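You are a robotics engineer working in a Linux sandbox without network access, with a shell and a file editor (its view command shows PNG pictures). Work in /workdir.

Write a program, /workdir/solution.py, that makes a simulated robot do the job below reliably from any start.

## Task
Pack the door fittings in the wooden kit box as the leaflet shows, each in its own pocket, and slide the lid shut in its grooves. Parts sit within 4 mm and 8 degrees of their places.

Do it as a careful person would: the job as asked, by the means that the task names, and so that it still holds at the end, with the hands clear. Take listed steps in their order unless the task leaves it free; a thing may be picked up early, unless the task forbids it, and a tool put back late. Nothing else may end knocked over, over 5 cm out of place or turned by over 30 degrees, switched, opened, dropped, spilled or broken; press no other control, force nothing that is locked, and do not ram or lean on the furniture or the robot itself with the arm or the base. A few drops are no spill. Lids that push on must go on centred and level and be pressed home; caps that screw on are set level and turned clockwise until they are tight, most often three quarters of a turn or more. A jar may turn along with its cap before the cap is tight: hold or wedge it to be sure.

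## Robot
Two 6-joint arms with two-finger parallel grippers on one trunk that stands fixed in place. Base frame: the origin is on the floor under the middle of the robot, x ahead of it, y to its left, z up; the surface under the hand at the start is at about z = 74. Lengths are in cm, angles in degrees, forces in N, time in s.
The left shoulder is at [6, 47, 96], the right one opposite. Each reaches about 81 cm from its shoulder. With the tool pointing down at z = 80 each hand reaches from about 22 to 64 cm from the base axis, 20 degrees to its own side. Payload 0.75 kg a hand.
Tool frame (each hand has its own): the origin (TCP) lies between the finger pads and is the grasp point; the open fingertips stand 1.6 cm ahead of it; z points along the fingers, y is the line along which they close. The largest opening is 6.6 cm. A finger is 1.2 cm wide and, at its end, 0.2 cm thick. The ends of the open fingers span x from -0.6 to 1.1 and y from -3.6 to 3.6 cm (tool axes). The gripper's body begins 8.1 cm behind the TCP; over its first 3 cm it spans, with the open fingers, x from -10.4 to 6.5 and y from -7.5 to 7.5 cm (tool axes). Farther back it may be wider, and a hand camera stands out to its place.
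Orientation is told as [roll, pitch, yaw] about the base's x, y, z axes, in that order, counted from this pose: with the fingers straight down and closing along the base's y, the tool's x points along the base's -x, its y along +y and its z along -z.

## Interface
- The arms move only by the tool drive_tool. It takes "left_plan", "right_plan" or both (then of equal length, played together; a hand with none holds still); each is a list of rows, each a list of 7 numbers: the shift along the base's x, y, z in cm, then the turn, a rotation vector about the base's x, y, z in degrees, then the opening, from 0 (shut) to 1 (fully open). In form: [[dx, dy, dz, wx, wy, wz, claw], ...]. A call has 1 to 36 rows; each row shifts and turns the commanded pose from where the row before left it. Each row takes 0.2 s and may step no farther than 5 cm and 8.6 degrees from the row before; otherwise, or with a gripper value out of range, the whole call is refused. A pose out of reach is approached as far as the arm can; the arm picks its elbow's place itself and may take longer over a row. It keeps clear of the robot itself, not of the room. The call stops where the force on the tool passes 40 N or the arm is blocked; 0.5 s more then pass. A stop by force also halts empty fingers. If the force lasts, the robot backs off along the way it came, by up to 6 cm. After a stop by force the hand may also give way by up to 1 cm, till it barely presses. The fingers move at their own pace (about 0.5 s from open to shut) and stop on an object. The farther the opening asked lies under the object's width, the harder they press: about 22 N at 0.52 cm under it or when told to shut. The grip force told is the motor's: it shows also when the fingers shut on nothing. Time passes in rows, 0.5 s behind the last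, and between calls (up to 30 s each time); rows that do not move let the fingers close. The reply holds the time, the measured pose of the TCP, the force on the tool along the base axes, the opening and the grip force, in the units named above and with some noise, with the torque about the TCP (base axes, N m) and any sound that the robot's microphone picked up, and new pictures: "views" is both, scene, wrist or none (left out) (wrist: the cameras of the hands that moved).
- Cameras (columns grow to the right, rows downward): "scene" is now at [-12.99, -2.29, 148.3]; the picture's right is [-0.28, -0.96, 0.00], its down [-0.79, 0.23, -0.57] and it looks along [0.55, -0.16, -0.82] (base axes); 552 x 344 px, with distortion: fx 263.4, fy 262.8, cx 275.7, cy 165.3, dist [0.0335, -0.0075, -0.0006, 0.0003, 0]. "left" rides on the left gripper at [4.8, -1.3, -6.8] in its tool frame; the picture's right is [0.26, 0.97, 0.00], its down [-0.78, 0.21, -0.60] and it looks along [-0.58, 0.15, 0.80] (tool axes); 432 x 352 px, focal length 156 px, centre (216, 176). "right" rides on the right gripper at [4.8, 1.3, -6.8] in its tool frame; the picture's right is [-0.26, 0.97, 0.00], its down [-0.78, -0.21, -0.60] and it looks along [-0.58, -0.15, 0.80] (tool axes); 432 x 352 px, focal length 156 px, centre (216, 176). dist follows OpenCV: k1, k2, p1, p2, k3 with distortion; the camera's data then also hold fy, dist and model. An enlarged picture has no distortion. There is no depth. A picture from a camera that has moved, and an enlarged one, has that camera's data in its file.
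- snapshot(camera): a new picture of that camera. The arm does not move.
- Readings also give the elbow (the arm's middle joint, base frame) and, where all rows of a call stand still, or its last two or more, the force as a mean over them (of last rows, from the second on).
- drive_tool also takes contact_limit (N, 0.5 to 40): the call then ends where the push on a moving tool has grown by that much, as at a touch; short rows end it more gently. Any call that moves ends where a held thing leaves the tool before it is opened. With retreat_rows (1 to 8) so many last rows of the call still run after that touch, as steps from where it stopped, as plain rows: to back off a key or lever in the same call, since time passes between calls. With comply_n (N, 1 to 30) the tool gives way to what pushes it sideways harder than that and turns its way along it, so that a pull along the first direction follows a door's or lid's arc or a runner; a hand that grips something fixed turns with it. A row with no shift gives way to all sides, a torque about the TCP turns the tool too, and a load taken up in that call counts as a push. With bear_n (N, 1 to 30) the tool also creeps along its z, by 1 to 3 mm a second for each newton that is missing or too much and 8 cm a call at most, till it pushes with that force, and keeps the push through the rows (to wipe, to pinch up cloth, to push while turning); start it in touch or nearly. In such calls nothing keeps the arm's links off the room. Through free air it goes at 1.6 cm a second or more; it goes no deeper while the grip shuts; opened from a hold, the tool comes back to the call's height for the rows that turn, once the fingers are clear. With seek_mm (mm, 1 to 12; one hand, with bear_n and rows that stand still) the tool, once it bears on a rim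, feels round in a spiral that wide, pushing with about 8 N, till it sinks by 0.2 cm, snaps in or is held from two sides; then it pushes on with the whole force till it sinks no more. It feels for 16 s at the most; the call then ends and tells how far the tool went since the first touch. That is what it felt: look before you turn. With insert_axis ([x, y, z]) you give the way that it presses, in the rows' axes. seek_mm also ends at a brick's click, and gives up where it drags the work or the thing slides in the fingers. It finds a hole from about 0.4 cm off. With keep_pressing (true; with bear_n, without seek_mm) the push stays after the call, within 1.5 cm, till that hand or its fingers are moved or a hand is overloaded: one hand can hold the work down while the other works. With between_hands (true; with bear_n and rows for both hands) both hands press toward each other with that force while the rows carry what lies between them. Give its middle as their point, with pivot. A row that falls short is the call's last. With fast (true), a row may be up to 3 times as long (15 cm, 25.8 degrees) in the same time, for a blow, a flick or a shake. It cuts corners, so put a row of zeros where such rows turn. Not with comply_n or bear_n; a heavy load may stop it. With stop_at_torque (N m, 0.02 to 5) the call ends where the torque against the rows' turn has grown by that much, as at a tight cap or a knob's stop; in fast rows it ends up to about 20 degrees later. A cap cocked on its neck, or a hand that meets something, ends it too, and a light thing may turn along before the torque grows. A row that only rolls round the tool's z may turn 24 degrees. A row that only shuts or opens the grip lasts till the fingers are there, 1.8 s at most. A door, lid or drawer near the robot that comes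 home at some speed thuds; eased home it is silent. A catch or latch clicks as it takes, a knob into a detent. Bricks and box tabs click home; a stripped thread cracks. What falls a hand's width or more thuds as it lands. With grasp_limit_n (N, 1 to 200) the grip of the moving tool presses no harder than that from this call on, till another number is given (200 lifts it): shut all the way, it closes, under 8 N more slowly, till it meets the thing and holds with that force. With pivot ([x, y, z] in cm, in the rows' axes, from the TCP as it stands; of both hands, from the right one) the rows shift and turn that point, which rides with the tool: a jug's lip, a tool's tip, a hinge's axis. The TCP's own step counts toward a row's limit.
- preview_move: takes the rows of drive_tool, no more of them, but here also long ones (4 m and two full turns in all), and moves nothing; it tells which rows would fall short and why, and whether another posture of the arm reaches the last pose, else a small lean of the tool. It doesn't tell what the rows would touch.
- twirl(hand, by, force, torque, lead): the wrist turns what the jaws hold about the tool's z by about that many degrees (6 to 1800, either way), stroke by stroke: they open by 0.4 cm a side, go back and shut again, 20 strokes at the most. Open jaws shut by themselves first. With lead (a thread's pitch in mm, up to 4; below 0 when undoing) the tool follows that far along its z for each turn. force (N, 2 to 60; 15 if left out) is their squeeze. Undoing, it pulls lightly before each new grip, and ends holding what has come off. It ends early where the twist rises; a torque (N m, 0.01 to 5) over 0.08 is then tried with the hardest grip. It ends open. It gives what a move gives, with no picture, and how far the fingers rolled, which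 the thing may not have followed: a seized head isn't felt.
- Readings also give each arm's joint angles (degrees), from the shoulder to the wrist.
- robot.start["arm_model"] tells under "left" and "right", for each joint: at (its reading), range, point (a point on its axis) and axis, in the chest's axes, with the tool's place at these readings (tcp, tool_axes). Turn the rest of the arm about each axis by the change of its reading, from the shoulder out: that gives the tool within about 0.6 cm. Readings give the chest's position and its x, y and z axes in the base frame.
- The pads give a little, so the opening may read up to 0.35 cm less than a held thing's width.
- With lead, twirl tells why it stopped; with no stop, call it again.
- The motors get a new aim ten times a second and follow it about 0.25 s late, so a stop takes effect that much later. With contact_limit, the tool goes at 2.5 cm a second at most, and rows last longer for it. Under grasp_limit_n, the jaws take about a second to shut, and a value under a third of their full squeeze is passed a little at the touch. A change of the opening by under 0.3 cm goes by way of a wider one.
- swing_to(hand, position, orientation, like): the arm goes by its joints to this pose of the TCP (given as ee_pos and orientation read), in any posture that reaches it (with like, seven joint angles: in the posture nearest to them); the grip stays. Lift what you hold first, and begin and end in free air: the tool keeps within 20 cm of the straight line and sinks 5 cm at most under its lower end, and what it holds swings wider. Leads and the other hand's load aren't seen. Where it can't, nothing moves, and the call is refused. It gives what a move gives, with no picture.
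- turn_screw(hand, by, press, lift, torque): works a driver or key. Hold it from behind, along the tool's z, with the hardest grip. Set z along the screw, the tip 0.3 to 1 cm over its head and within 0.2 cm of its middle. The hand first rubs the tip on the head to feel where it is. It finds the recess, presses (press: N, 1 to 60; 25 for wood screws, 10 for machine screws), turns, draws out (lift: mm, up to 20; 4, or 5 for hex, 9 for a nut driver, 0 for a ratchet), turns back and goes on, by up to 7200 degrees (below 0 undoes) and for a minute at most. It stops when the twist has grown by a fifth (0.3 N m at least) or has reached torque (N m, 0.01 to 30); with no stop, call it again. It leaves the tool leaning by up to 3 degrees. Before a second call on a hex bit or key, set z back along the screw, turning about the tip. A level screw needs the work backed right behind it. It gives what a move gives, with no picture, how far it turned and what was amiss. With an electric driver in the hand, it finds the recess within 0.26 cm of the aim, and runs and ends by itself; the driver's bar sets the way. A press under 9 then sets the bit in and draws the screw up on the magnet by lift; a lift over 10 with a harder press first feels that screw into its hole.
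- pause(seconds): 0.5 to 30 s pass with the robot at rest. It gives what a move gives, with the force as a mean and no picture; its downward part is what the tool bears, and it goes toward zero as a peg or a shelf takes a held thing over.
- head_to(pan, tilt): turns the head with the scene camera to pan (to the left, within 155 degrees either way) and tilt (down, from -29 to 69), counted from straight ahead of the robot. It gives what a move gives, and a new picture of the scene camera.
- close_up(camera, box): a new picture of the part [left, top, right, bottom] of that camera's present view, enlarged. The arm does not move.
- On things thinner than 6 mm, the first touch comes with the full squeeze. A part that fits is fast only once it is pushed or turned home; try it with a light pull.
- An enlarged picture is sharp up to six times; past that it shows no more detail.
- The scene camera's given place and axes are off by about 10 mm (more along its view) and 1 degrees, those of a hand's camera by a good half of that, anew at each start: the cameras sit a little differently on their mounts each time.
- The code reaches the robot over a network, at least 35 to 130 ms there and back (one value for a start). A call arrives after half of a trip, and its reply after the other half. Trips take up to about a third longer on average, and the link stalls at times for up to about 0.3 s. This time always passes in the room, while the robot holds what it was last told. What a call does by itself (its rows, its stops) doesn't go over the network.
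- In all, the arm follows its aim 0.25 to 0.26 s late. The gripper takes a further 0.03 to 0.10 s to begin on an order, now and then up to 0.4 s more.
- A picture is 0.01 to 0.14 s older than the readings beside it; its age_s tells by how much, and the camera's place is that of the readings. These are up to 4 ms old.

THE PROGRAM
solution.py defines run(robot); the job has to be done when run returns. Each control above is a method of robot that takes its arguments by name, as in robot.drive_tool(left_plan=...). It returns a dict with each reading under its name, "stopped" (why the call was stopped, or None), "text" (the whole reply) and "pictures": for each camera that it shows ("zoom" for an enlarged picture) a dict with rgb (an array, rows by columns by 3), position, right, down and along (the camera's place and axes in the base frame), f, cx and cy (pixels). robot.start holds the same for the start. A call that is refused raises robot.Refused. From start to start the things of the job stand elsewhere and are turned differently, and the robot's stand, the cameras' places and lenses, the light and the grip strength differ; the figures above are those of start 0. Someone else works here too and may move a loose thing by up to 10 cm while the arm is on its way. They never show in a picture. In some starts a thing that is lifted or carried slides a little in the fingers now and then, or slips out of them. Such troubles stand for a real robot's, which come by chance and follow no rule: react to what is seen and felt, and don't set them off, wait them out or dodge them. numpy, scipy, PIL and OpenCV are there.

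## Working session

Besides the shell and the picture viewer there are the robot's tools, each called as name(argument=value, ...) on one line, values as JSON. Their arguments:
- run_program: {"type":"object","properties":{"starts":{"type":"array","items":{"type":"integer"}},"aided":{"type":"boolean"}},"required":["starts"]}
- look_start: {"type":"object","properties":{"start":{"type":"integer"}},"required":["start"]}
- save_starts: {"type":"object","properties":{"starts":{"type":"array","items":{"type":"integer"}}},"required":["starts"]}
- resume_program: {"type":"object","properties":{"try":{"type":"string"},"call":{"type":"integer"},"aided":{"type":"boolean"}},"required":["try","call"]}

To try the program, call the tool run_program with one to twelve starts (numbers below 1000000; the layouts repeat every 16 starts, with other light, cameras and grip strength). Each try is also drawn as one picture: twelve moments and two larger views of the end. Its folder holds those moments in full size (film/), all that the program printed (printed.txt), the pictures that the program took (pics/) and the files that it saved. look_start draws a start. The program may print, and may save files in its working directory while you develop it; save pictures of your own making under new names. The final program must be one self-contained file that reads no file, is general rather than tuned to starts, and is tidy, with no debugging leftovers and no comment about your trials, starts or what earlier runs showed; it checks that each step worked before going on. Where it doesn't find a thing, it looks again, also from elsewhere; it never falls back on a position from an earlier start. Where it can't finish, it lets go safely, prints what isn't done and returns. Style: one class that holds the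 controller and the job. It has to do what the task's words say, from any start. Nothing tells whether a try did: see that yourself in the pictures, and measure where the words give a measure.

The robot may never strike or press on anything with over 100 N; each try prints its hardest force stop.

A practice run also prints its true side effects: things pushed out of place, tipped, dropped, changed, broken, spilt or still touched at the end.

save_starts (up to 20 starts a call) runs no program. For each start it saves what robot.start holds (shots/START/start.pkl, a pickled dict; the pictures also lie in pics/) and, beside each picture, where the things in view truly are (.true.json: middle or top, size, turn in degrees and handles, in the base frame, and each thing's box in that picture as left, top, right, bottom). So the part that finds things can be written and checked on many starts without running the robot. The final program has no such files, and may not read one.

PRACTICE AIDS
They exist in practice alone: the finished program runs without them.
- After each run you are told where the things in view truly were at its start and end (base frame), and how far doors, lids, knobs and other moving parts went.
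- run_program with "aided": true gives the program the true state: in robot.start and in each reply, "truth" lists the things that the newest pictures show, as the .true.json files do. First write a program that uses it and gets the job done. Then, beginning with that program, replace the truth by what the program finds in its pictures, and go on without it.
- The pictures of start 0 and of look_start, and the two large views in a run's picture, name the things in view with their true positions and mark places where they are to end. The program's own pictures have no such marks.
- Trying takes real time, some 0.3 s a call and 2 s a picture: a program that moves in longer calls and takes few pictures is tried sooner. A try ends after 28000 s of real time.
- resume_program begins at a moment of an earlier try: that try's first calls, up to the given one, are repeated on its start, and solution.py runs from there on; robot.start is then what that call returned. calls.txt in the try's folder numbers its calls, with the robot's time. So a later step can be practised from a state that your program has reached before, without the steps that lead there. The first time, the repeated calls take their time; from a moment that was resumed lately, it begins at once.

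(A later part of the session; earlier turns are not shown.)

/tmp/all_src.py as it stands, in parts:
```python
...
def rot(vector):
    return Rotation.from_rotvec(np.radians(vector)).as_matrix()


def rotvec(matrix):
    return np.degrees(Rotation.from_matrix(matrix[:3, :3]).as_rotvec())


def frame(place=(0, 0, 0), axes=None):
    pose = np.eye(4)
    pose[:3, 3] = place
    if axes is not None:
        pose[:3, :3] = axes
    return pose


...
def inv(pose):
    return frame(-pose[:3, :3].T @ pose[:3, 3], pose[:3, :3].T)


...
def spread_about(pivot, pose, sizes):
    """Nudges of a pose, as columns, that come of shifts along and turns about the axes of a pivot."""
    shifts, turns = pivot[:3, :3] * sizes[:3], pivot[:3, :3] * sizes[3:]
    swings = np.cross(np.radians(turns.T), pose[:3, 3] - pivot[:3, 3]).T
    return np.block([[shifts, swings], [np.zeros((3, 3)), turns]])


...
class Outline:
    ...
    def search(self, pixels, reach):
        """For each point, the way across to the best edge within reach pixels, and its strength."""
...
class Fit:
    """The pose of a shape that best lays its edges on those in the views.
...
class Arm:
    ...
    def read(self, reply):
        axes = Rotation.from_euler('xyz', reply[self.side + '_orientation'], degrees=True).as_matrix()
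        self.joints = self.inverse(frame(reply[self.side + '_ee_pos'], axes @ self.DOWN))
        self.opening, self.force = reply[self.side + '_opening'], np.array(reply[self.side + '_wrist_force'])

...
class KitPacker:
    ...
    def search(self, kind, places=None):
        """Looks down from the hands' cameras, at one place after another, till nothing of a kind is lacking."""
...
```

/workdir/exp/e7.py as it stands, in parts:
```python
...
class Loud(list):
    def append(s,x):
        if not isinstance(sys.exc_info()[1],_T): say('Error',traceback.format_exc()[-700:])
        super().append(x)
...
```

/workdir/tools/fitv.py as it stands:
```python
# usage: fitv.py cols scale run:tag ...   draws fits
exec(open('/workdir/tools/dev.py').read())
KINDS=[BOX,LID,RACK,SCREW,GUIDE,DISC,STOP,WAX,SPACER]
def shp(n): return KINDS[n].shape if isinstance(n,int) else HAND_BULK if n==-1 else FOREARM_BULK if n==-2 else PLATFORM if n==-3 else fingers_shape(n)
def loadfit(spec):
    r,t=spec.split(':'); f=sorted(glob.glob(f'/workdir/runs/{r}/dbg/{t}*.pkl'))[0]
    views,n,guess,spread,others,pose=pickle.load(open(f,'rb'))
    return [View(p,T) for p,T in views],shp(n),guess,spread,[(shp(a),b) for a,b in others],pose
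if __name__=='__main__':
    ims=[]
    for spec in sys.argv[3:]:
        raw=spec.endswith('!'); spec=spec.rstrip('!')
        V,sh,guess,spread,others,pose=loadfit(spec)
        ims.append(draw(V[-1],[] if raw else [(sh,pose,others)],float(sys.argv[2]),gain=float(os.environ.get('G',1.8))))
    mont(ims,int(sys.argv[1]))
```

```bash
cd /workdir; cat > tools/insp.py <<'EOF'
# offline test of the screw inspection hypotheses
import re,sys,glob
exec(open('/workdir/tools/fitv.py').read().split("if __name__")[0])
cases=[]
for f in sorted(glob.glob('/workdir/runs/02[6-9]_*/out.txt')+glob.glob('/workdir/runs/03*_*/out.txt')):
    L=open(f).read().split('\n')
    for i,l in enumerate(L):
        m=re.search(r'\[(\d+) \d+\]   inspect coach screw seated (\w+) TRUE \[(.*)\] yaw (\S+) tilt (\S+)',l)
        if not m: continue
        tags=[re.search(r'fit (\S+)',x).group(1) for x in L[max(i-4,0):i] if x.startswith(f'[{m.group(1)} ') and 'fit' in x and 'screw' in x]
        if tags: cases.append((f.split('/')[-2],tags[0],m.group(2),np.array(m.group(3).split(),float),float(m.group(5))))
print(len(cases))
out=[]
for run,tag,said,true,tilt in cases:
    V,sh,guess,spread,others,pose=loadfit(f'{run}:{tag}')
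    free=np.r_[np.ones(3),1,0,1]+.01
    res=[]
    for dy,up in ((0,0),(-0.25,0.72),(0.25,0.55)):
        g=guess@frame((0,dy,up/2),rot((-np.degrees(up/7.0),0,0)))
        f=Fit(V,sh,g,spread_about(g,g,free*(0.06,0.08,0.08,1,1,1)),others); res.append((f.share,f.found,inv(guess)@f.pose))
    f=Fit(V,sh,guess,spread_about(guess,guess,free*(0.3,0.3,0.6,12,12,4)),others); res.append((f.share,f.found,inv(guess)@f.pose))
    out.append((run,tag,said,true,tilt,res))
pickle.dump(out,open('/tmp/insp.pkl','wb'))
for run,tag,said,true,tilt,res in out:
    bad=true[2]>0.15
    lead=max(res[1][0],res[2][0])-res[0][0]
    if bad or lead>-0.06: print(run,tag[:7],said,'BAD' if bad else 'ok ',true,int(tilt),' | '.join(f"{s:.2f} {n} y{p[1,3]:.2f} z{p[2,3]:.2f} p{rotvec(p)[0]:.0f}" for s,n,p in res))
EOF
time python3 tools/insp.py
```

```text
126
026_start2 128_191 True ok  [ 0.06 -0.02  0.  ] 0 0.79 125 y-0.11 z-0.00 p0 | 0.77 135 y-0.11 z0.36 p-5 | 0.68 112 y0.05 z0.22 p-5 | 0.79 143 y-0.12 z0.09 p-1
026_start2 181_235 True ok  [-0.04  0.03  0.  ] 1 0.58 87 y0.00 z-0.04 p0 | 0.58 92 y0.01 z0.32 p-6 | 0.57 89 y0.25 z0.25 p-4 | 0.57 84 y0.00 z-0.08 p1
026_start4 109_178 True ok  [ 0.06 -0.12  0.  ] 0 0.81 122 y-0.11 z0.01 p1 | 0.82 107 y-0.12 z0.35 p-6 | 0.78 94 y0.07 z0.17 p-5 | 0.82 117 y-0.11 z-0.01 p1
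026_start4 126_192 True ok  [-0.04 -0.07  0.  ] 0 0.61 95 y0.09 z-0.00 p0 | 0.65 104 y-0.08 z0.37 p-5 | 0.62 94 y0.09 z0.25 p-5 | 0.64 98 y0.08 z0.20 p-7
026_start4 145_204 True ok  [-0.04 -0.02  0.  ] 30 0.70 100 y-0.07 z-0.03 p-0 | 0.64 98 y-0.19 z0.39 p-5 | 0.53 79 y0.13 z0.20 p-4 | 0.72 102 y-0.18 z0.17 p-1
026_start5 082_166 True ok  [0.06 0.03 0.  ] 31 0.77 75 y-0.10 z0.00 p0 | 0.81 83 y-0.08 z0.28 p-5 | 0.54 47 y0.26 z0.21 p-4 | 0.82 84 y-0.10 z0.08 p-0
026_start5 159_233 False ok  [-0.04 -0.02  0.  ] 0 0.63 63 y-0.01 z-0.06 p-0 | 0.74 90 y-0.15 z0.39 p-5 | 0.72 87 y0.01 z0.23 p-5 | 0.84 93 y-0.14 z0.24 p-3
026_start5 177_247 True ok  [-0.04  0.08  0.  ] 30 0.82 134 y0.01 z0.01 p-1 | 0.81 137 y-0.09 z0.40 p-5 | 0.81 133 y0.04 z0.26 p-5 | 0.81 132 y0.03 z0.24 p-5
026_start7 073_176 True ok  [0.04 0.04 0.  ] 0 0.82 85 y-0.10 z0.01 p0 | 0.80 83 y-0.08 z0.31 p-5 | 0.70 65 y0.10 z0.18 p-4 | 0.81 85 y-0.11 z0.14 p-1
026_start7 090_188 True ok  [-0.06  0.2   0.  ] 30 0.83 123 y0.08 z0.02 p-1 | 0.82 139 y-0.10 z0.41 p-4 | 0.78 124 y0.11 z0.23 p-4 | 0.84 131 y0.09 z0.06 p-2
026_start7 127_216 True ok  [-0.06  0.1   0.  ] 0 0.73 125 y0.07 z-0.01 p-0 | 0.72 128 y-0.09 z0.37 p-5 | 0.67 112 y0.10 z0.24 p-5 | 0.71 106 y-0.05 z0.78 p-9
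026_start8 084_171 True ok  [ 0.12 -0.07  0.  ] 0 0.78 80 y-0.01 z-0.04 p-0 | 0.80 80 y-0.07 z0.32 p-5 | 0.77 75 y0.07 z0.16 p-5 | 0.83 84 y-0.10 z0.14 p-0
026_start8 103_182 True ok  [-0.07 -0.18  0.  ] 30 0.83 141 y-0.10 z0.02 p-0 | 0.84 151 y-0.12 z0.36 p-5 | 0.74 123 y0.09 z0.26 p-4 | 0.54 87 y-0.09 z0.00 p-0
026_start8 129_200 True ok  [0.02 0.02 0.  ] 0 0.85 157 y0.02 z-0.01 p-0 | 0.82 144 y-0.08 z0.37 p-5 | 0.83 145 y0.05 z0.23 p-5 | 0.86 147 y-0.11 z0.24 p-0
026_start8 220_282 True ok  [-0.08  0.02  0.  ] 0 0.56 85 y0.05 z-0.03 p-0 | 0.67 99 y-0.09 z0.42 p-5 | 0.62 90 y0.09 z0.24 p-5 | 0.62 100 y0.07 z0.03 p-2
026_start9 072_191 True ok  [0.07 0.15 0.  ] 8 0.73 74 y-0.10 z0.01 p1 | 0.73 74 y-0.08 z0.30 p-5 | 0.80 71 y0.14 z0.20 p-4 | 0.88 80 y-0.09 z0.26 p1
026_start9 106_219 True ok  [0.07 0.15 0.  ] 0 0.76 129 y-0.11 z0.05 p0 | 0.67 108 y-0.10 z0.37 p-5 | 0.77 121 y0.09 z0.27 p-4 | 0.81 138 y-0.11 z0.36 p-1
028_start1 127_213 True ok  [ 0.   -0.06  0.  ] 30 0.81 112 y-0.08 z0.04 p-0 | 0.79 121 y-0.05 z0.35 p-6 | 0.78 120 y-0.02 z0.23 p-4 | 0.83 116 y-0.10 z0.20 p-2
028_start10 080_184 True ok  [0.   0.04 0.  ] 10 0.83 79 y-0.11 z0.01 p0 | 0.84 79 y-0.07 z0.33 p-5 | 0.59 56 y0.25 z0.22 p-4 | 0.85 84 y-0.12 z-0.03 p1
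028_start10 097_198 True ok  [ 0.06 -0.02  0.  ] 0 0.72 122 y-0.12 z0.05 p1 | 0.67 101 y-0.07 z0.43 p-5 | 0.68 108 y0.11 z0.28 p-4 | 0.71 116 y-0.12 z0.13 p2
028_start10 114_211 True ok  [0.06 0.03 0.  ] 0 0.76 127 y0.09 z-0.00 p-0 | 0.81 151 y-0.06 z0.38 p-4 | 0.80 134 y0.11 z0.30 p-5 | 0.79 130 y0.11 z0.43 p-5
028_start11 115_207 True ok  [ 0.04 -0.    0.  ] 0 0.57 92 y-0.03 z-0.03 p0 | 0.53 80 y-0.03 z0.32 p-6 | 0.61 94 y0.24 z0.28 p-4 | 0.54 88 y0.02 z0.15 p3
028_start13 096_179 True ok  [-0.06  0.15  0.  ] 60 0.80 84 y0.07 z0.01 p-0 | 0.74 88 y-0.08 z0.26 p-6 | 0.76 82 y0.10 z0.20 p-4 | 0.79 90 y0.07 z0.05 p-1
028_start14 099_152 True ok  [0.04 0.04 0.  ] 6 0.77 77 y-0.11 z0.01 p1 | 0.81 73 y-0.07 z0.32 p-5 | 0.69 64 y0.04 z0.18 p-5 | 0.78 78 y-0.12 z0.05 p1
028_start14 116_166 True ok  [0.04 0.1  0.  ] 0 0.78 130 y-0.10 z0.06 p1 | 0.79 119 y-0.08 z0.42 p-5 | 0.80 123 y0.08 z0.22 p-5 | 0.82 134 y-0.10 z0.18 p1
028_start14 133_178 True ok  [0.   0.04 0.  ] 0 0.63 101 y-0.11 z0.04 p1 | 0.67 104 y-0.08 z0.40 p-5 | 0.64 101 y0.06 z0.23 p-4 | 0.65 94 y-0.07 z0.61 p-7
028_start14 150_191 True ok  [ 0.   -0.06  0.  ] 0 0.75 113 y0.02 z-0.02 p-0 | 0.81 134 y-0.05 z0.40 p-5 | 0.70 121 y0.11 z0.23 p-5 | 0.74 106 y0.10 z0.33 p-8
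028_start18 136_208 True ok  [0.06 0.08 0.  ] 0 0.58 88 y-0.03 z-0.05 p0 | 0.55 88 y-0.02 z0.35 p-5 | 0.60 91 y0.24 z0.30 p-4 | 0.61 80 y0.06 z-0.11 p-7
028_start19 113_217 True ok  [0.1  0.04 0.  ] 6 0.78 81 y-0.11 z0.04 p1 | 0.75 73 y-0.08 z0.33 p-5 | 0.69 62 y0.14 z0.21 p-5 | 0.78 76 y-0.12 z0.14 p1
028_start19 130_230 True ok  [0.1  0.04 0.  ] 0 0.73 126 y-0.13 z-0.01 p0 | 0.83 126 y-0.09 z0.39 p-5 | 0.72 108 y0.09 z0.28 p-4 | 0.79 127 y-0.13 z0.33 p2
028_start19 147_243 True ok  [0.1  0.14 0.  ] 0 0.83 144 y-0.13 z0.06 p1 | 0.81 123 y-0.09 z0.39 p-5 | 0.73 110 y0.10 z0.27 p-4 | 0.82 127 y-0.14 z0.37 p2
028_start19 164_254 True ok  [0.1  0.14 0.  ] 0 0.70 112 y-0.12 z0.05 p1 | 0.75 115 y-0.09 z0.37 p-6 | 0.80 124 y0.12 z0.28 p-4 | 0.82 125 y-0.13 z0.45 p1
028_start24 078_152 True ok  [ 0.12 -0.07  0.  ] 2 0.80 86 y-0.08 z0.01 p0 | 0.77 83 y-0.08 z0.28 p-5 | 0.61 63 y0.08 z0.18 p-5 | 0.82 90 y-0.09 z0.16 p-1
028_start24 095_164 True ok  [0.02 0.02 0.  ] 0 0.67 112 y0.05 z-0.03 p-0 | 0.65 115 y-0.08 z0.38 p-5 | 0.66 113 y0.07 z0.24 p-5 | 0.70 120 y0.06 z0.15 p-4
028_start24 121_186 True ok  [0.02 0.12 0.  ] 2 0.82 127 y0.07 z-0.01 p0 | 0.75 131 y-0.08 z0.38 p-5 | 0.81 136 y0.09 z0.28 p-4 | 0.84 137 y-0.09 z0.29 p1
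028_start6 089_174 True ok  [0.06 0.13 0.  ] 7 0.76 82 y-0.08 z0.04 p1 | 0.74 84 y-0.08 z0.31 p-5 | 0.74 70 y0.12 z0.20 p-4 | 0.82 81 y-0.08 z0.25 p0
028_start6 111_188 True ok  [0.06 0.08 0.  ] 0 0.78 108 y0.06 z-0.01 p0 | 0.78 131 y-0.08 z0.40 p-5 | 0.76 126 y0.09 z0.29 p-4 | 0.86 142 y-0.10 z0.23 p0
029_start0 089_214 True ok  [-0.1   0.04  0.  ] 30 0.63 59 y-0.10 z-0.03 p0 | 0.72 66 y-0.10 z0.32 p-5 | 0.51 42 y0.21 z0.20 p-4 | 0.60 58 y-0.12 z-0.06 p1
029_start0 106_229 True ok  [ 0.06 -0.02  0.  ] 0 0.80 131 y-0.07 z0.01 p0 | 0.74 100 y-0.07 z0.39 p-5 | 0.74 105 y0.01 z0.23 p-4 | 0.74 120 y-0.12 z0.09 p1
029_start12 125_249 True ok  [ 0.1  -0.06  0.  ] 0 0.80 131 y-0.06 z-0.04 p1 | 0.71 113 y-0.04 z0.32 p-6 | 0.76 128 y0.25 z0.23 p-4 | 0.85 137 y-0.05 z-0.04 p1
029_start13 125_249 True ok  [0.04 0.05 0.  ] 0 0.84 144 y-0.11 z0.05 p0 | 0.84 141 y-0.08 z0.36 p-6 | 0.80 139 y-0.06 z0.27 p-5 | 0.86 146 y-0.12 z0.17 p-1
029_start13 151_265 True ok  [0.04 0.1  0.  ] 0 0.83 139 y0.08 z0.04 p0 | 0.80 127 y-0.09 z0.38 p-5 | 0.77 120 y0.12 z0.28 p-4 | 0.82 127 y-0.11 z0.42 p1
029_start15 114_229 True ok  [-0.08 -0.08  0.  ] 30 0.64 64 y-0.11 z0.03 p1 | 0.65 64 y-0.09 z0.36 p-5 | 0.54 56 y0.14 z0.25 p-4 | 0.68 70 y-0.13 z0.12 p-0
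029_start15 201_298 True ok  [0.02 0.12 0.  ] 0 0.69 111 y0.08 z-0.01 p-0 | 0.68 121 y-0.08 z0.38 p-5 | 0.74 125 y0.10 z0.24 p-5 | 0.76 130 y0.09 z0.16 p-4
029_start15 250_343 True ok  [0.02 0.02 0.  ] 0 0.54 93 y-0.10 z0.02 p0 | 0.59 102 y-0.09 z0.39 p-5 | 0.50 85 y0.04 z0.25 p-5 | 0.55 84 y-0.11 z0.28 p-1
029_start21 097_226 True ok  [-0.04  0.03  0.  ] 20 0.60 59 y-0.11 z0.06 p1 | 0.58 56 y-0.08 z0.39 p-5 | 0.57 52 y0.05 z0.20 p-5 | 0.68 67 y-0.13 z0.26 p-0
029_start21 119_241 True ok  [-0.14 -0.02  0.  ] 0 0.57 86 y-0.11 z-0.01 p0 | 0.65 101 y-0.09 z0.36 p-6 | 0.49 75 y0.13 z0.27 p-4 | 0.59 94 y-0.11 z0.15 p-2
029_start21 187_287 True ok  [-0.14 -0.02  0.  ] 0 0.65 106 y0.01 z-0.06 p0 | 0.60 98 y0.00 z0.36 p-5 | 0.61 94 y0.24 z0.30 p-4 | 0.62 97 y0.01 z-0.10 p1
029_start22 089_208 True ok  [0.06 0.23 0.  ] 0 0.76 78 y-0.09 z0.03 p1 | 0.68 69 y-0.07 z0.32 p-5 | 0.80 71 y0.11 z0.19 p-4 | 0.80 79 y-0.08 z0.16 p2
029_start22 120_247 True ok  [-0.14 -0.02  0.  ] 90 0.55 90 y-0.05 z-0.04 p-0 | 0.84 152 y-0.06 z0.35 p-6 | 0.81 127 y0.01 z0.24 p-5 | 0.61 91 y0.08 z0.24 p-8
029_start24 097_200 True ok  [0.02 0.02 0.  ] 0 0.74 127 y-0.09 z0.03 p0 | 0.69 122 y-0.07 z0.41 p-5 | 0.65 108 y0.08 z0.27 p-4 | 0.74 126 y-0.10 z0.23 p-1
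029_start24 114_213 True ok  [0.02 0.12 0.  ] 30 0.45 83 y-0.10 z0.04 p0 | 0.46 82 y-0.09 z0.39 p-5 | 0.44 76 y0.07 z0.25 p-4 | 0.46 80 y-0.10 z0.29 p-1
029_start25 079_227 True ok  [-0.13  0.15  0.  ] 27 0.58 55 y0.03 z0.04 p0 | 0.51 51 y-0.12 z0.30 p-6 | 0.69 78 y0.11 z0.25 p-4 | 0.73 66 y-0.12 z0.44 p0
029_start25 096_241 True ok  [0.07 0.05 0.  ] 0 0.84 144 y-0.11 z0.03 p1 | 0.83 139 y-0.10 z0.37 p-5 | 0.77 127 y0.04 z0.27 p-4 | 0.91 150 y-0.09 z0.29 p-3
029_start25 124_279 True ok  [-0.03  0.16  0.  ] 0 0.57 64 y0.06 z-0.04 p0 | 0.47 67 y-0.23 z0.36 p-6 | 0.63 59 y0.23 z0.31 p-4 | 0.64 72 y0.55 z0.36 p9
029_start25 149_296 True ok  [-0.13  0.06  0.  ] 25 0.75 76 y0.03 z-0.03 p0 | 0.70 89 y0.04 z0.35 p-5 | 0.69 81 y0.26 z0.26 p-4 | 0.89 106 y0.03 z-0.12 p-1
030_start17 104_248 True ok  [ 0.1  -0.06  0.  ] 0 0.84 107 y-0.10 z-0.02 p-0 | 0.80 95 y-0.08 z0.33 p-6 | 0.72 87 y-0.01 z0.20 p-5 | 0.85 109 y-0.11 z0.02 p-1
030_start17 191_311 True ok  [-0.16  0.1   0.  ] 30 0.83 134 y-0.09 z0.08 p0 | 0.79 133 y-0.07 z0.39 p-5 | 0.82 130 y0.08 z0.25 p-5 | 0.84 135 y-0.10 z0.23 p0
030_start17 308_407 True BAD [-0.11 -0.23  0.3 ] 7 0.61 60 y-0.23 z0.02 p1 | 0.77 90 y-0.23 z0.33 p-6 | 0.59 77 y0.25 z0.25 p-4 | 0.75 83 y-0.15 z0.17 p7
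030_start20 092_248 True ok  [-0.14  0.03  0.  ] 30 0.52 55 y-0.11 z-0.03 p0 | 0.62 75 y-0.08 z0.31 p-5 | 0.59 67 y0.11 z0.24 p-4 | 0.70 69 y-0.08 z0.20 p4
030_start20 109_261 True ok  [ 0.06 -0.02  0.  ] 0 0.83 145 y-0.11 z0.02 p1 | 0.83 128 y-0.08 z0.37 p-5 | 0.79 117 y0.06 z0.18 p-5 | 0.85 145 y-0.11 z0.05 p1
030_start20 126_275 True ok  [-0.04  0.03  0.  ] 0 0.62 89 y0.03 z0.00 p0 | 0.72 113 y-0.04 z0.38 p-6 | 0.59 86 y0.16 z0.27 p-4 | 0.68 101 y0.08 z0.24 p-8
030_start23 073_281 True ok  [-0.07 -0.05  0.  ] 20 0.63 62 y-0.09 z0.02 p1 | 0.77 89 y-0.07 z0.33 p-5 | 0.71 82 y0.08 z0.22 p-4 | 0.81 100 y-0.11 z0.21 p-1
030_start23 090_295 True ok  [0.04 0.1  0.  ] 2 0.77 134 y-0.12 z0.01 p0 | 0.82 129 y-0.08 z0.37 p-5 | 0.82 126 y0.08 z0.27 p-4 | 0.83 137 y-0.11 z0.23 p1
030_start23 118_332 True BAD [ 0.03 -0.15  0.3 ] 7 0.80 82 y-0.14 z-0.08 p-1 | 0.81 85 y-0.18 z0.27 p-6 | 0.60 56 y0.19 z0.23 p-4 | 0.85 85 y-0.17 z0.04 p-4
030_start26 103_314 True ok  [0.   0.04 0.  ] 0 0.73 70 y0.03 z-0.02 p-0 | 0.70 69 y-0.07 z0.38 p-6 | 0.65 64 y0.02 z0.23 p-4 | 0.72 63 y-0.11 z0.34 p-3
030_start26 120_329 True ok  [0.   0.04 0.  ] 0 0.75 128 y-0.13 z0.03 p1 | 0.77 115 y-0.10 z0.38 p-5 | 0.72 110 y0.03 z0.20 p-5 | 0.75 127 y-0.13 z0.06 p1
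030_start26 137_343 True ok  [0.1  0.04 0.  ] 0 0.54 81 y0.00 z-0.04 p1 | 0.58 87 y0.01 z0.33 p-6 | 0.58 90 y0.24 z0.26 p-4 | 0.62 91 y0.05 z0.15 p3
030_start29 125_514 False ok  [-0.06  0.25  0.  ] 26 0.42 39 y-0.10 z-0.02 p0 | 0.55 61 y-0.09 z0.34 p-5 | 0.63 68 y0.16 z0.23 p-4 | 0.79 72 y-0.12 z0.44 p-0
030_start29 158_559 True ok  [-0.06  0.05  0.  ] 90 0.76 67 y-0.08 z0.02 p0 | 0.74 67 y-0.09 z0.34 p-5 | 0.69 61 y0.05 z0.20 p-4 | 0.73 61 y-0.11 z0.11 p-0
030_start29 321_792 True ok  [0.1  0.04 0.  ] 60 0.78 133 y0.06 z-0.02 p-0 | 0.81 130 y-0.08 z0.42 p-5 | 0.76 119 y0.09 z0.28 p-4 | 0.80 122 y0.07 z0.07 p1
030_start29 593_109 True ok  [0.08 0.05 0.  ] 0 0.78 135 y-0.11 z0.01 p0 | 0.77 127 y-0.10 z0.37 p-5 | 0.80 121 y0.07 z0.29 p-4 | 0.80 134 y-0.12 z0.12 p0
030_start34 115_238 True ok  [0.02 0.02 0.  ] 0 0.55 72 y-0.02 z-0.04 p0 | 0.50 75 y-0.01 z0.34 p-5 | 0.63 76 y0.25 z0.28 p-4 | 0.72 84 y0.23 z0.35 p-1
030_start34 133_253 True ok  [0.02 0.02 0.  ] 0 0.55 96 y-0.13 z0.01 p1 | 0.62 108 y-0.13 z0.38 p-5 | 0.64 108 y0.04 z0.21 p-5 | 0.52 80 y-0.10 z-0.12 p3
030_start34 161_270 True ok  [0.02 0.02 0.  ] 0 0.75 132 y0.11 z-0.02 p-0 | 0.70 136 y-0.08 z0.34 p-5 | 0.72 123 y0.11 z0.26 p-5 | 0.74 125 y0.10 z0.10 p-3
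030_start35 098_350 False ok  [-0.1   0.04  0.  ] 25 0.49 52 y-0.11 z-0.05 p-0 | 0.62 71 y-0.08 z0.34 p-5 | 0.57 56 y0.14 z0.28 p-4 | 0.74 70 y-0.08 z0.55 p-3
030_start35 124_375 True ok  [0.   0.14 0.  ] 30 0.76 68 y0.09 z-0.02 p0 | 0.63 69 y0.03 z0.29 p-6 | 0.79 67 y0.17 z0.21 p-4 | 0.74 64 y0.12 z0.01 p-1
030_start35 150_397 True ok  [0.1  0.04 0.  ] 60 0.83 137 y-0.11 z0.06 p1 | 0.80 120 y-0.08 z0.42 p-5 | 0.75 113 y0.10 z0.25 p-5 | 0.83 120 y-0.12 z0.18 p1
030_start35 167_410 True ok  [0.1  0.14 0.  ] 0 0.77 132 y0.08 z-0.04 p-0 | 0.68 111 y-0.09 z0.40 p-5 | 0.74 116 y0.12 z0.29 p-4 | 0.78 131 y0.09 z-0.09 p-0
030_start35 184_420 True ok  [0.   0.14 0.  ] 0 0.76 121 y0.10 z-0.01 p-0 | 0.66 107 y-0.08 z0.39 p-5 | 0.75 120 y0.13 z0.27 p-4 | 0.75 133 y0.10 z0.03 p-1
030_start38 130_920 True ok  [0.04 0.14 0.  ] 6 0.84 82 y-0.10 z0.03 p1 | 0.79 78 y-0.07 z0.31 p-5 | 0.83 77 y0.08 z0.19 p-4 | 0.82 79 y-0.10 z0.19 p0
030_start38 147_934 True ok  [-0.06 -0.    0.  ] 30 0.67 79 y-0.09 z-0.00 p0 | 0.67 79 y-0.11 z0.37 p-5 | 0.68 78 y-0.06 z0.25 p-5 | 0.69 82 y-0.10 z-0.01 p0
030_start38 164_950 True ok  [0.04 0.15 0.  ] 0 0.70 103 y0.05 z-0.02 p0 | 0.61 94 y0.06 z0.36 p-5 | 0.70 102 y0.26 z0.26 p-4 | 0.77 118 y0.11 z-0.16 p-7
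real	1m13.084s
user	1m7.924s
sys	0m7.885s
```

```bash
cd /workdir; cat > /tmp/s.py <<'EOF'
import re,glob,numpy as np
rows=[]
for f in sorted(glob.glob('/workdir/runs/02[6-9]_*/out.txt')+glob.glob('/workdir/runs/03*_*/out.txt')):
    L=open(f).read().split('\n'); last=None; sit=None
    for l in L:
        m=re.search(r'sink screw (\w+) \d+ hover .* end \[(.*?)\] rim \S+ lift (\S+) (\[.*\]) Fz (\S+)',l)
        if m: last=(m.group(1),np.array(m.group(2).split(),float),float(m.group(3)),m.group(4),m.group(5)); sit=None
        m=re.search(r'sits (\w+) \[(.*?)\] (\S+)',l)
        if m and sit is None: sit=(np.array(m.group(2).split(),float),m.group(3))
        m=re.search(r'\[(\d+) \d+\]   inspect coach screw seated (\w+) TRUE \[(.*)\] yaw (\S+) tilt (\S+)',l)
        if m and last:
            t=np.array(m.group(3).split(),float); rows.append((last[1][2]-last[2],f.split('/')[-2],m.group(1),t[2],last,sit)); last=None
rows.sort(key=lambda r:r[0])
z=np.array([r[0] for r in rows]); print(len(z),np.percentile(z,[5,25,50,75,90,95]))
for r in rows[-16:]+[r for r in rows if r[3]>.15]: print(f"{r[0]:.2f}",r[1],r[2],r[3],r[4][1][:2],r[4][2],r[4][3],r[4][4],r[5])
EOF
python3 /tmp/s.py; grep -h "sink screw" runs/02[89]_*/out.txt runs/030_*/out.txt | awk '{print $5}' | sort | uniq -c; grep -B22 "118_332" runs/030_start23/out.txt | cut -c1-200
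```

```text
126 [-0.16 -0.1  -0.06  0.03  0.18  0.21]
0.17 030_start23 73 0.0 [ 0.13 -0.12] 0.0 [0.46, 0.21] -4.3 (array([ 0.12, -0.06,  0.22]), '1')
0.17 030_start26 86 0.0 [ 0.31 -0.17] 0.0 [0.32, 0.07] -3.9 (array([ 0.03,  0.12, -0.08]), '0')
0.17 030_start38 147 0.0 [ 0.13 -0.3 ] 0.0 [0.42, 0.18] -4.5 (array([ 0.12, -0.08,  0.17]), '0')
0.19 026_start4 145 0.0 [ 0.21 -0.36] 0.0 [0.29, 0.09, 0.08] -5.4 (array([0.13, 0.01, 0.21]), '0')
0.19 030_start20 92 0.0 [ 0.29 -0.27] 0.0 [0.34, 0.27] -5.9 (array([0.09, 0.12, 0.17]), '0')
0.20 026_start4 91 0.0 [ 0.27 -0.18] 0.0 [0.36, 0.06, 0.0] -3.5 (array([0.09, 0.14, 0.19]), '1')
0.20 029_start24 114 0.0 [ 0.29 -0.26] 0.0 [0.33, 0.09] -4.1 (array([0.18, 0.08, 0.24]), '0')
0.20 030_start17 191 0.0 [0.39 0.43] 0.0 [0.35, 0.12] 4.8 (array([0.13, 0.08, 0.18]), '0')
0.21 030_start23 118 0.3 [-0.1  -0.12] 0.0 [0.32, 0.01] -0.1 (array([ 0.1 , -0.14,  0.24]), '0')
0.21 030_start35 150 0.0 [ 0.28 -0.26] 0.0 [0.26, 0.01] -3.7 (array([0.2 , 0.19, 0.28]), '4')
0.23 029_start22 120 0.0 [ 0.15 -0.32] 0.0 [0.18, 0.12] -3.5 (array([ 0.15, -0.  ,  0.23]), '0')
0.25 029_start0 89 0.0 [ 0.1  -0.11] 0.0 [0.24, 0.06] -4.3 (array([ 0.13, -0.03,  0.25]), '0')
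0.26 026_start5 177 0.0 [ 0.19 -0.21] 0.0 [0.32, 0.2, 0.12] -4.3 (array([ 0.15, -0.05,  0.27]), '0')
0.27 026_start5 82 0.0 [ 0.32 -0.39] 0.0 [0.32, 0.09, 0.06] -5.5 (array([ 0.18, -0.07,  0.31]), '1')
0.28 030_start17 308 0.3 [0.2  0.12] 0.0 [0.13, -0.02] 7.4 (array([ 0.17, -0.11,  0.39]), '2')
0.29 026_start7 90 0.0 [ 0.33 -0.39] 0.0 [0.1, 0.01] -3.9 (array([0.17, 0.1 , 0.28]), '0')
0.21 030_start23 118 0.3 [-0.1  -0.12] 0.0 [0.32, 0.01] -0.1 (array([ 0.1 , -0.14,  0.24]), '0')
0.28 030_start17 308 0.3 [0.2  0.12] 0.0 [0.13, -0.02] 7.4 (array([ 0.17, -0.11,  0.39]), '2')
     47 False
    114 True
[101 277]   search box lacking 0
[101 277]   search lid lacking 0
[101 277] stock lid:0.3 box:0.3 spacer:0.3 spacer:0.3 screw:0.2 spacer:0.3 spacer:0.2 disc:0.3 pot:0.4 stop:0.3 stop:0.3 disc:0.3 guide:0.4 screw:0.3 lacking []
[101 277]   recover 
[101 277] CK 101 pack
[102 288]     fit 102_319_rest 0.79 77 [ 0.    0.12 -0.07 -0.03  0.15  0.1 ]
[103 288]     fit 103_320_screw 0.89 127 [-0.04  0.03  0.08 -0.13  0.07  0.71]
[103 288]     fit 103_321_screw 0.32 46 [-0.16  0.17  0.04 -0.05  0.02  5.95]
[104 292]   settle miss(tool) [-0.19 -0.04  0.06] [-0.29  0.51 -0.21]
[105 293]   grip coach screw at [61.91 24.68 74.59] left cost 1.5 tilt 10 final True op 1.9->0.82 held-plan [-0.19  0.    0.08  0.   -0.36  0.  ]
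[106 298]     fit 106_322_box 0.94 606 [0.   0.01 0.1  0.04 0.13 0.07]
[107 298]     fit 107_323_screw 0.83 59 [ 0.02  0.   -0.01 -0.01 -0.33  0.03]
[107 298]     fit 107_324_screw 0.82 61 [ 0.01  0.    0.01 -0.02 -1.6  -0.36]
[108 302]     fit 108_325_box 0.96 398 [-0.   -0.02  0.1   0.08  0.1  -0.05]
[109 302]     fit 109_326_screw 0.82 64 [ 0.    0.   -0.01 -0.   -0.47 -0.23]
[109 302]     fit 109_327_screw 0.75 58 [-0.19  0.03 -0.08 -0.01 -1.13 -0.56]
[112 308]   sink screw True 3 hover [ 0.07 -0.09] end [-0.1  -0.12  0.21 -0.19 -0.08  0.17] rim 0.71 lift 0.0 [0.32, 0.01] Fz -0.1 tilt 9
[113 309]     fit 113_328_box 0.91 343 [ 0.01 -0.02  0.08  0.05  0.17  0.04]
[114 309]     fit 114_329_screw 0.62 41 [-0.02  0.01  0.02 -0.02  0.43 -0.17]
[114 309]     fit 114_330_screw 0.57 42 [ 0.21  0.02 -0.07 -0.13  7.97  1.61]
[114 309]   sits True [ 0.1  -0.14  0.24] 0
[117 313]     fit 117_331_box 0.94 841 [-0.    0.01  0.11  0.04  0.14  0.  ]
[118 313]     fit 118_332_screw 0.77 80 [-0.11 -0.02 -0.08 -0.01  0.6   0.42]
```

```bash
cd /workdir; cat src/h_control.py
```

```text
# ---------------------------------------------------------------- the controller and the job

class Trouble(Exception):
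    """A step did not go as it should."""


def eased(length, pace):
    """The parts of a way that are done after each row, with a gentle start and a gentler end."""
    done = [0.0]
    while done[-1] < length:
        done.append(done[-1] + min(pace, 0.4 * pace + done[-1], 0.55 * (length - done[-1]) + 0.06 * pace))
    return np.minimum(np.array(done[1:] or [1.0]) / max(length, 1e-9), 1.0)


class KitPacker:
    """Drives the robot through the job."""
    SAFE_Z = TABLE_Z + BOX_TOP + 1.6
    MOST_MISHAPS = 40

    def __init__(self, robot):
        self.robot = robot
        self.left, self.right = self.arms = [Arm(side, robot.start) for side in ('left', 'right')]
        self.panorama = self.whole = self.table = self.clutter = self.picture = None
        self.stand = self.stuck = None
        self.things, self.missed, self.refuted, self.mishaps = [], [], [], []
        self.scene_error, self.border, self.upset = np.eye(4), -np.inf, False
        self.setbacks = (Trouble, robot.Refused, ValueError, IndexError, cv2.error)

    def only(self, kind):
        for thing in self.things:
            if thing.kind is kind:
                return thing
        raise Trouble(f'the {kind.name} is not to be seen')

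    def other(self, arm):
        return self.right if arm is self.left else self.left

    @property
    def box(self):
        return self.only(BOX)

    @property
    def lid(self):
        return self.only(LID)

    # ------------------------------------------------------------ moving

    def send(self, arm, aims, look=False, **options):
        """Leads the arm's aim through rows of joints. Returns the robot's last reply."""
        rows, poses = [], arm.forward(np.vstack([arm.aim, aims]))
        for here, there in zip(poses, poses[1:]):
            step = gap(there, here)
            parts = int(max(norm(step[:3]) / 4.95, norm(step[3:]) / 8.5)) + 1
            rows += [[*map(float, step / parts), arm.claw]] * parts
        arm.aim = aims[-1]
        for first in range(0, len(rows), 36):
            views = 'wrist' if look and first + 36 >= len(rows) else 'none'
            reply = self.robot.drive_tool(**{arm.side + '_plan': rows[first:first + 36]}, views=views, **options)
            for each in self.arms:
                each.read(reply)
            if reply['stopped']:
                arm.aim = arm.joints + arm.sag(arm.joints)
                break
        self.picture = reply['pictures'].get(arm.side)
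        return reply

    def follow(self, arm, path, free=True, opening=None, **options):
        """Takes the true joints along a path, leading each by its friction.

        Unless the way is free, something may hold the tool back. The jaws go to a new opening first.
        """
        left_at, ways, aims = arm.joints, np.zeros(6), []
        if opening is not None and abs(opening - 6.6 * arm.claw) > 0.05:
            arm.claw, aims = min(opening / 6.6, 1.0), [arm.aim] * 3
        for joints in path - arm.offsets:
            moving = np.abs(joints - left_at) > STILL
            ways = np.where(moving, np.sign(joints - left_at), ways)
            left_at = np.where(moving, joints, left_at)
            aims.append(joints + arm.sag(joints) + ways * arm.play(joints))
        start = arm.joints
        stopped = self.send(arm, np.array(aims), **options)['stopped']
        if stopped:
            raise Trouble(stopped)
        if free:
            arm.reckon_aim(np.where(np.abs(arm.joints - start) > STILL, ways, 0))

    def shove(self, arm, shift):
        """Carries a move a little further. No joint is led anew, so that none turns back."""
        stopped = self.send(arm, arm.inverse(shifted(arm.forward(arm.aim), shift)[None]))['stopped']
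        if stopped:
            raise Trouble(stopped)

    def line(self, arm, goal, pace=3.0, start=None):
        """True joints along the straight way of the tool to a pose."""
        start = arm.pose if start is None else start
        step = gap(goal, start)
        parts = eased(max(norm(step[:3]), 0.56 * norm(step[3:])), pace)
        return arm.inverse(np.array([arm.raised(nudged(start, part * step), 0) for part in parts]))

    def arc(self, arm, goal, start):
        """True joints along the way on which they all turn evenly and the tool does not dip."""
        ends = arm.inverse(np.array([start, goal]))
        sketch = arm.forward(ends[0] + np.outer(np.linspace(0, 1, 13), ends[1] - ends[0]))
        steps = np.array([gap(b, a) for a, b in zip(sketch, sketch[1:])])
        parts = eased(12 * max(norm(steps[:, :3]).max(), 0.56 * norm(steps[:, 3:]).max()), 4.3)
        poses = arm.forward(ends[0] + np.outer(parts, ends[1] - ends[0]))
        poses[:, 2, 3] = start[2, 3] + parts * (goal[2, 3] - start[2, 3])
        return arm.inverse(np.array([arm.raised(self.aloft(arm, pose), 0) for pose in poses]))

    def aloft(self, arm, pose):
        """A tool pose raised till the hand and its load clear all that stands on the table."""
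        height = self.SAFE_Z + (2 if arm.load is not None and not arm.load.kind.small else 0)
        return shifted(pose, UP * max(height - arm.skin(pose)[:, 2].min(), 0))

    def travel(self, arm, goal, **options):
        """Takes the tool up, over and down to a pose."""
        start, over = self.aloft(arm, arm.pose), self.aloft(arm, goal)
        legs = [self.line(arm, start)] if start[2, 3] > arm.pose[2, 3] + 0.3 else []
        legs.append(self.arc(arm, arm.raised(over, 0), arm.raised(start, 0)))
        if over[2, 3] > goal[2, 3] + 0.01:
            legs.append(self.line(arm, goal, start=over))
        self.follow(arm, np.vstack(legs), **options)

    def settle(self, arm, goal, within):
        """Corrects small misses of a pose, till they are within those given for the tool's axes or it is held up."""
        above = np.inf
        for _ in range(3):
            miss = gap(goal, arm.pose)
            if (np.abs(miss[:3] @ goal[:3, :3]) < within).all() or miss[2] < -0.8:
                return
            if 0.1 < 0.7 * above < -miss[2] or (miss[2] < 0 and arm.force[2] > 13):
                return
            above = -miss[2] if miss[2] < -0.1 else np.inf
            self.follow(arm, self.line(arm, goal, 1.5))

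    def set_opening(self, arm, opening):
        """Moves the jaws while the arm pushes in no direction."""
        arm.claw = float(np.clip(opening / 6.6, 0, 1))
        return self.send(arm, np.array([arm.joints + arm.sag(arm.joints)] * 2))

    def park(self, arm):
        """Takes a hand out of the way, and out of the scene camera's view of the table."""
        place = (20, 48, 106) if arm is self.left else (-4, -86, 103)
        if norm(arm.pose[:3, 3] - place) > 4:
            self.travel(arm, frame(place, tool_axes(heading(place - arm.shoulder))))

    # ------------------------------------------------------------ looking

    def look(self, arm):
        """The hand camera's view, from the picture that came with the last move or from a new one."""
        if self.picture is None:
            self.send(arm, np.array([arm.aim]), look=True)
        picture, self.picture = self.picture, None
        return View(picture, arm.camera)

    def look_closer(self, arm, wide, point, zoom):
        """An enlarged picture around a point of a wide view."""
        half = wide.size / (2 * zoom)
        middle = np.clip(wide.project(point), half, wide.size - half)
        box = [int(round(edge)) for edge in np.r_[middle - half, middle + half]]
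        return View(self.robot.close_up(camera=arm.side, box=box)['pictures']['zoom'], wide.pose)

    def backdrop(self, arm, thing, correction=np.eye(4)):
        """The shapes and poses of all that may hide a thing from a hand camera, or stand behind it."""
        scene = [(other.kind.shape, correction @ other.pose) for other in self.things
                 if other is not thing and other is not arm.load and norm(other.place - thing.place) < 26]
        if arm.load not in (None, thing):
            scene.append((arm.load.kind.shape, arm.pose @ arm.held))
        return scene + [(fingers_shape(arm.opening), arm.pose)]
```

```bash
cd /workdir; sed -n 112,192p src/c_things.py; cat src/l_closing.py src/z_run.py
```

```text
    points = np.vstack([finger, finger * [1, -1, 1]] + body)
    ways = np.zeros_like(points)
    ways[:2 * len(finger), 1] = np.repeat([0.5, -0.5], len(finger))
    return points, ways


HAND_POINTS, HAND_WAYS = hand_points()
HAND_BULK = Shape([Solid(block(*sizes), 'unknown') for sizes in (
    (-4, 4, -8, 8, -13, -7), (-11.5, 7.5, -3.5, 3.5, -14, -5), (-4.5, 4.5, -4.5, 4.5, -24, -13))], 9.0)
FOREARM_BULK = Shape([Solid(block(-32, 3, -4, 4, -4, 4), 'unknown')], 9.0)
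PLATFORM_EDGE, PLATFORM_TOP = 17.2, 83.5
PLATFORM = Shape([Solid(block(-10, PLATFORM_EDGE + 2.1, -61.5, 61.5, 77.3, PLATFORM_TOP), 'unknown')], 9.0)


def hand_at(openings):
    return HAND_POINTS + np.multiply.outer(openings, HAND_WAYS)


class Kind:
    """A sort of thing: its shape, how it may be gripped, how it can lie, and the turns that leave it as it was.

    A pinch is a point, the line along which the fingers close there, the width, and a cost.
    The first rest is the usual one.
    """

    def __init__(self, name, shape, pinches=(), rests=((0, 0, 0),), turns=((0, 0, 0),), axis=None):
        self.name, self.shape, self.axis = name, shape, axis
        self.turns = np.array([frame(axes=rot(turn)) for turn in turns])
        if axis == 2:
            self.turns = np.array([flat(0, 0, 0, yaw) @ turn for turn in self.turns for yaw in range(0, 360, 15)])
        self.rests = [frame(-UP * (shape.corners @ rot(rest)[2]).min(), rot(rest)) for rest in rests]
        self.radius = norm(shape.corners[:, :2]).max()
        self.small = self.radius < 5
        grips = [(self.grip(point, line * side, swing), width, cost)
                 for point, line, width, cost in pinches for side in ((1,) if axis == 2 else (1, -1))
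                 for swing in (range(-180, 180, 10) if len(rests) > 1 else range(-60, 61, 10))]
        if axis == 1:
            grips = [(shifted(grip, -grip[:3, 2] * sunk), width, cost + 4 * sunk) for grip, width, cost in grips
                     if (sunk := self.sunk(grip, width)) < 0.5]
        grips = [grip for grip in grips if not self.fouls(*grip[:2])]
        self.grips, self.widths, self.costs = (np.array([grip[k] for grip in grips]) for k in range(3))

    @staticmethod
    def grip(point, line, swing):
        """The tool's pose in the thing's frame when it pinches a point."""
        along = rot(line * swing) @ unit(line * line[2] - UP)
        axes = np.c_[np.cross(line, along), line, along]
        return frame(point - axes @ PINCH, axes)

    def sunk(self, grip, width):
        """How far a grip must draw back for the fingertips just to touch the table."""
        tool = self.rests[0] @ grip
        return max((carry(tool, hand_at(width + SLACK))[:, 2].min() + 0.17) / tool[2, 2], 0)

    def fouls(self, grip, width):
        points = carry(grip, hand_at(width + 0.2))
        return any(piece.holds(points, 0.03).any() for piece in self.shape.pieces if isinstance(piece, Solid))

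    def yaws(self, pose, step):
        """The turns about the upright, a step apart, that make the thing look different from its present pose."""
        if self.axis == 2:
            return range(0, 1 if abs(pose[2, 2]) > 0.98 else 180 if len(self.turns) > 24 else 360, step)
        return range(0, 360 // len(self.turns) if pose[2, 2] > 0.98 else 360, step)

    def levelled(self, pose):
        """The same pose, spun about the thing's own round axis till its x lies level."""
        if self.axis is None or abs(pose[2, self.axis]) > 0.98:
            return pose
        axis = pose[:3, self.axis]
        x = unit(np.cross(axis, UP))
        return frame(pose[:3, 3], np.c_[x, axis, np.cross(x, axis)] if self.axis == 1 else
                     np.c_[x, np.cross(axis, x), axis])


X, Y = np.eye(3)[:2]
HALF_TURN = ((0, 0, 0), (0, 0, 180))
FLIP = ((0, 0, 0), (180, 0, 0))
ON_SIDE = ((0, 0, 0), (90, 0, 0))
BOX = Kind('box', box_shape(), [((x, y, z - 1.5), Y, 0.9, abs(x)) for x in (-1.5, 0, 1.5)
                                for y, z in ((-8.95, LEDGE), (8.95, BOX_TOP))])
LID = Kind('lid', lid_shape(), [((0, 0, 1.2), Y, 1.6, 0)], turns=HALF_TURN)

    # ------------------------------------------------------------ closing

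    def lid_in_box(self):
        """The lid's pose in the box."""
        local = inv(self.box.pose) @ self.lid.pose
        return local if local[0, 0] > 0 else local @ LID.turns[1]

    def nose(self):
        """Where the middle of the lid's nose is: aside of, behind and above the middle of the ledge's front edge."""
        return carry(self.lid_in_box(), (0, 8.9, 0)) - (0, -9.4, LEDGE)

    def nosing(self, depth, rise=0.0, dip=0.0, aside=0.0, skew=0.0):
        """The lid's pose with its nose at a depth and aside, its middle risen over the ledge, dipped and skewed."""
        axes = rot((0, 0, skew)) @ rot((-dip, 0, 0))
        return self.box.pose @ frame((*((aside, depth - 9.4) - 8.9 * axes[:2, 1]), LEDGE + rise), axes)

    def watch_lid(self):
        """Measures the lid and the box in one view of the scene camera."""
        lid = self.lid
        if lid.seat is not None:
            lid.pose = self.nosing(self.nose()[1])
        view = self.watch(np.vstack([self.box.corners, lid.corners]))
        tilt = 0.3 if lid.seat is None else 0.01
        self.measure(view, lid, (0.4, 0.4, 0.02, tilt, tilt, 0.6))
        self.measure(view, self.box, (0.8, 0.5, 0.01, 0.01, 0.01, 1.2))
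        if lid.seat is not None:
            lid.seat = self.lid_in_box()
        self.move_box(self.box.pose)

    def lead_lid(self, arm, *goals, free=False):
        """Leads the lid through poses, and measures where it has got to. Tells whether its nose came along."""
        held = inv(self.box.pose @ self.lid_in_box()) @ arm.pose
        tools = [arm.pose] + [goal @ held for goal in goals]
        depth = carry(inv(self.box.pose) @ goals[-1], (0, 8.9, 0))[1] + 9.4
        self.follow(arm, np.vstack([self.line(arm, b, 1.2, a) for a, b in zip(tools, tools[1:])]), free=free)
        self.lid.pose = arm.pose @ arm.held
        self.watch_lid()
        return self.nose()[1] > depth - 0.5

    def thread_lid(self, arm):
        """Takes the lid's nose over the ledge, one corner first, lowers it there and leads it into the grooves."""
        for side, rise in ((1, 0.55), (-1, 0.55), (1, 0.8), (-1, 0.3), (1, 0.3), (-1, 0.8)):
            self.check_grip(arm, self.look(arm))
            self.watch_lid()
            self.lead_lid(arm, self.nosing(-1.5, rise, 0, -0.35 * side, 4 * side), free=True)
            over = self.lead_lid(arm, self.nosing(-1.2, rise, 0, -0.35 * side, 4 * side),
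                                 self.nosing(0.4, rise, 0, -0.35 * side, 4 * side),
                                 self.nosing(0.4, rise, 0, 0.5 * side, 4 * side), self.nosing(1.7, rise, 0, 0.3 * side))
            inward = self.nosing(1.7, 0.3, 4), self.nosing(3.4, 0.3, 4), self.nosing(4.8, 0.1, 1)
            if over and self.lead_lid(arm, *inward):
                aside, _, height = self.nose()
                if abs(aside) < 0.4 and height < 0.45:
                    self.lid.seat = self.lid_in_box()
                    return
            self.lead_lid(arm, self.nosing(min(self.nose()[1], 1.7), max(self.nose()[2], 0.2)), self.nosing(-1.5, rise))
        raise Trouble('the lid does not find its grooves')

    def close_lid(self):
        """Pushes the box away till the lid has room to go in, and slides the lid shut."""
        for _ in range(4):
            lid = self.lid
            if lid.seat is None:
                self.shift_box(self.station(49 if yaw_of(self.box.pose) < 0 else self.box.place[0], -9)[0])
            else:
                with self.or_missing(lid):
                    self.watch_lid()
                if self.nose()[1] > LID_HOME - 0.3 and abs(self.nose()[0]) < 0.4:
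                    return
            end = self.site(lid, [self.nosing(-1.5, 0.9)] * (lid.seat is None) + [self.nosing(LID_HOME)], half=32)
            end.costs = end.costs.sum(1, keepdims=True)
            move = self.take(lid, end)
            arm = move.arm
            if lid.seat is None:
                self.travel(arm, move.goal @ inv(arm.held), look=True)
                self.thread_lid(arm)
            else:
                self.watch_lid()
            for depth in (11, LID_HOME + 0.25):
                if self.nose()[1] < depth and not self.lead_lid(arm, self.nosing(depth)) and depth < LID_HOME:
                    raise Trouble('the lid sticks in its grooves')
            self.let_go(arm)
            self.park(arm)
        raise Trouble('the lid does not shut')

    # ------------------------------------------------------------ the job

    def work(self):
        """Does the job. Tells whether it is done."""
        if self.persist(self.calibrate) and self.persist(self.make_room):
            for _ in range(3):
                for kind, seat in self.empty_seats():
                    self.persist(self.pack, kind, seat)
                if self.persist(self.check_packing) and not self.empty_seats():
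                    return self.persist(self.close_lid)
        return False

    def give_up(self):
        """Lets go of everything, takes the hands clear and tells what is not done."""
        for arm in self.arms:
            for step in (self.free_hand, self.park):
                with contextlib.suppress(*self.setbacks):
                    step(arm)
        kinds = [kind for kind, _ in self.empty_seats()]
        lacking = ', '.join(f'{kinds.count(kind)} x {kind.name}' for kind in dict.fromkeys(kinds)) or 'nothing'
        print(f'Not done: the lid is not shut. Still to be packed: {lacking}.')
        if self.mishaps:
            print(f'Last trouble: {self.mishaps[-1]}.')


def run(robot):
    packer = KitPacker(robot)
    if packer.work():
        print('Done: all fittings are in their pockets and the lid is shut.')
    else:
        packer.give_up()
```

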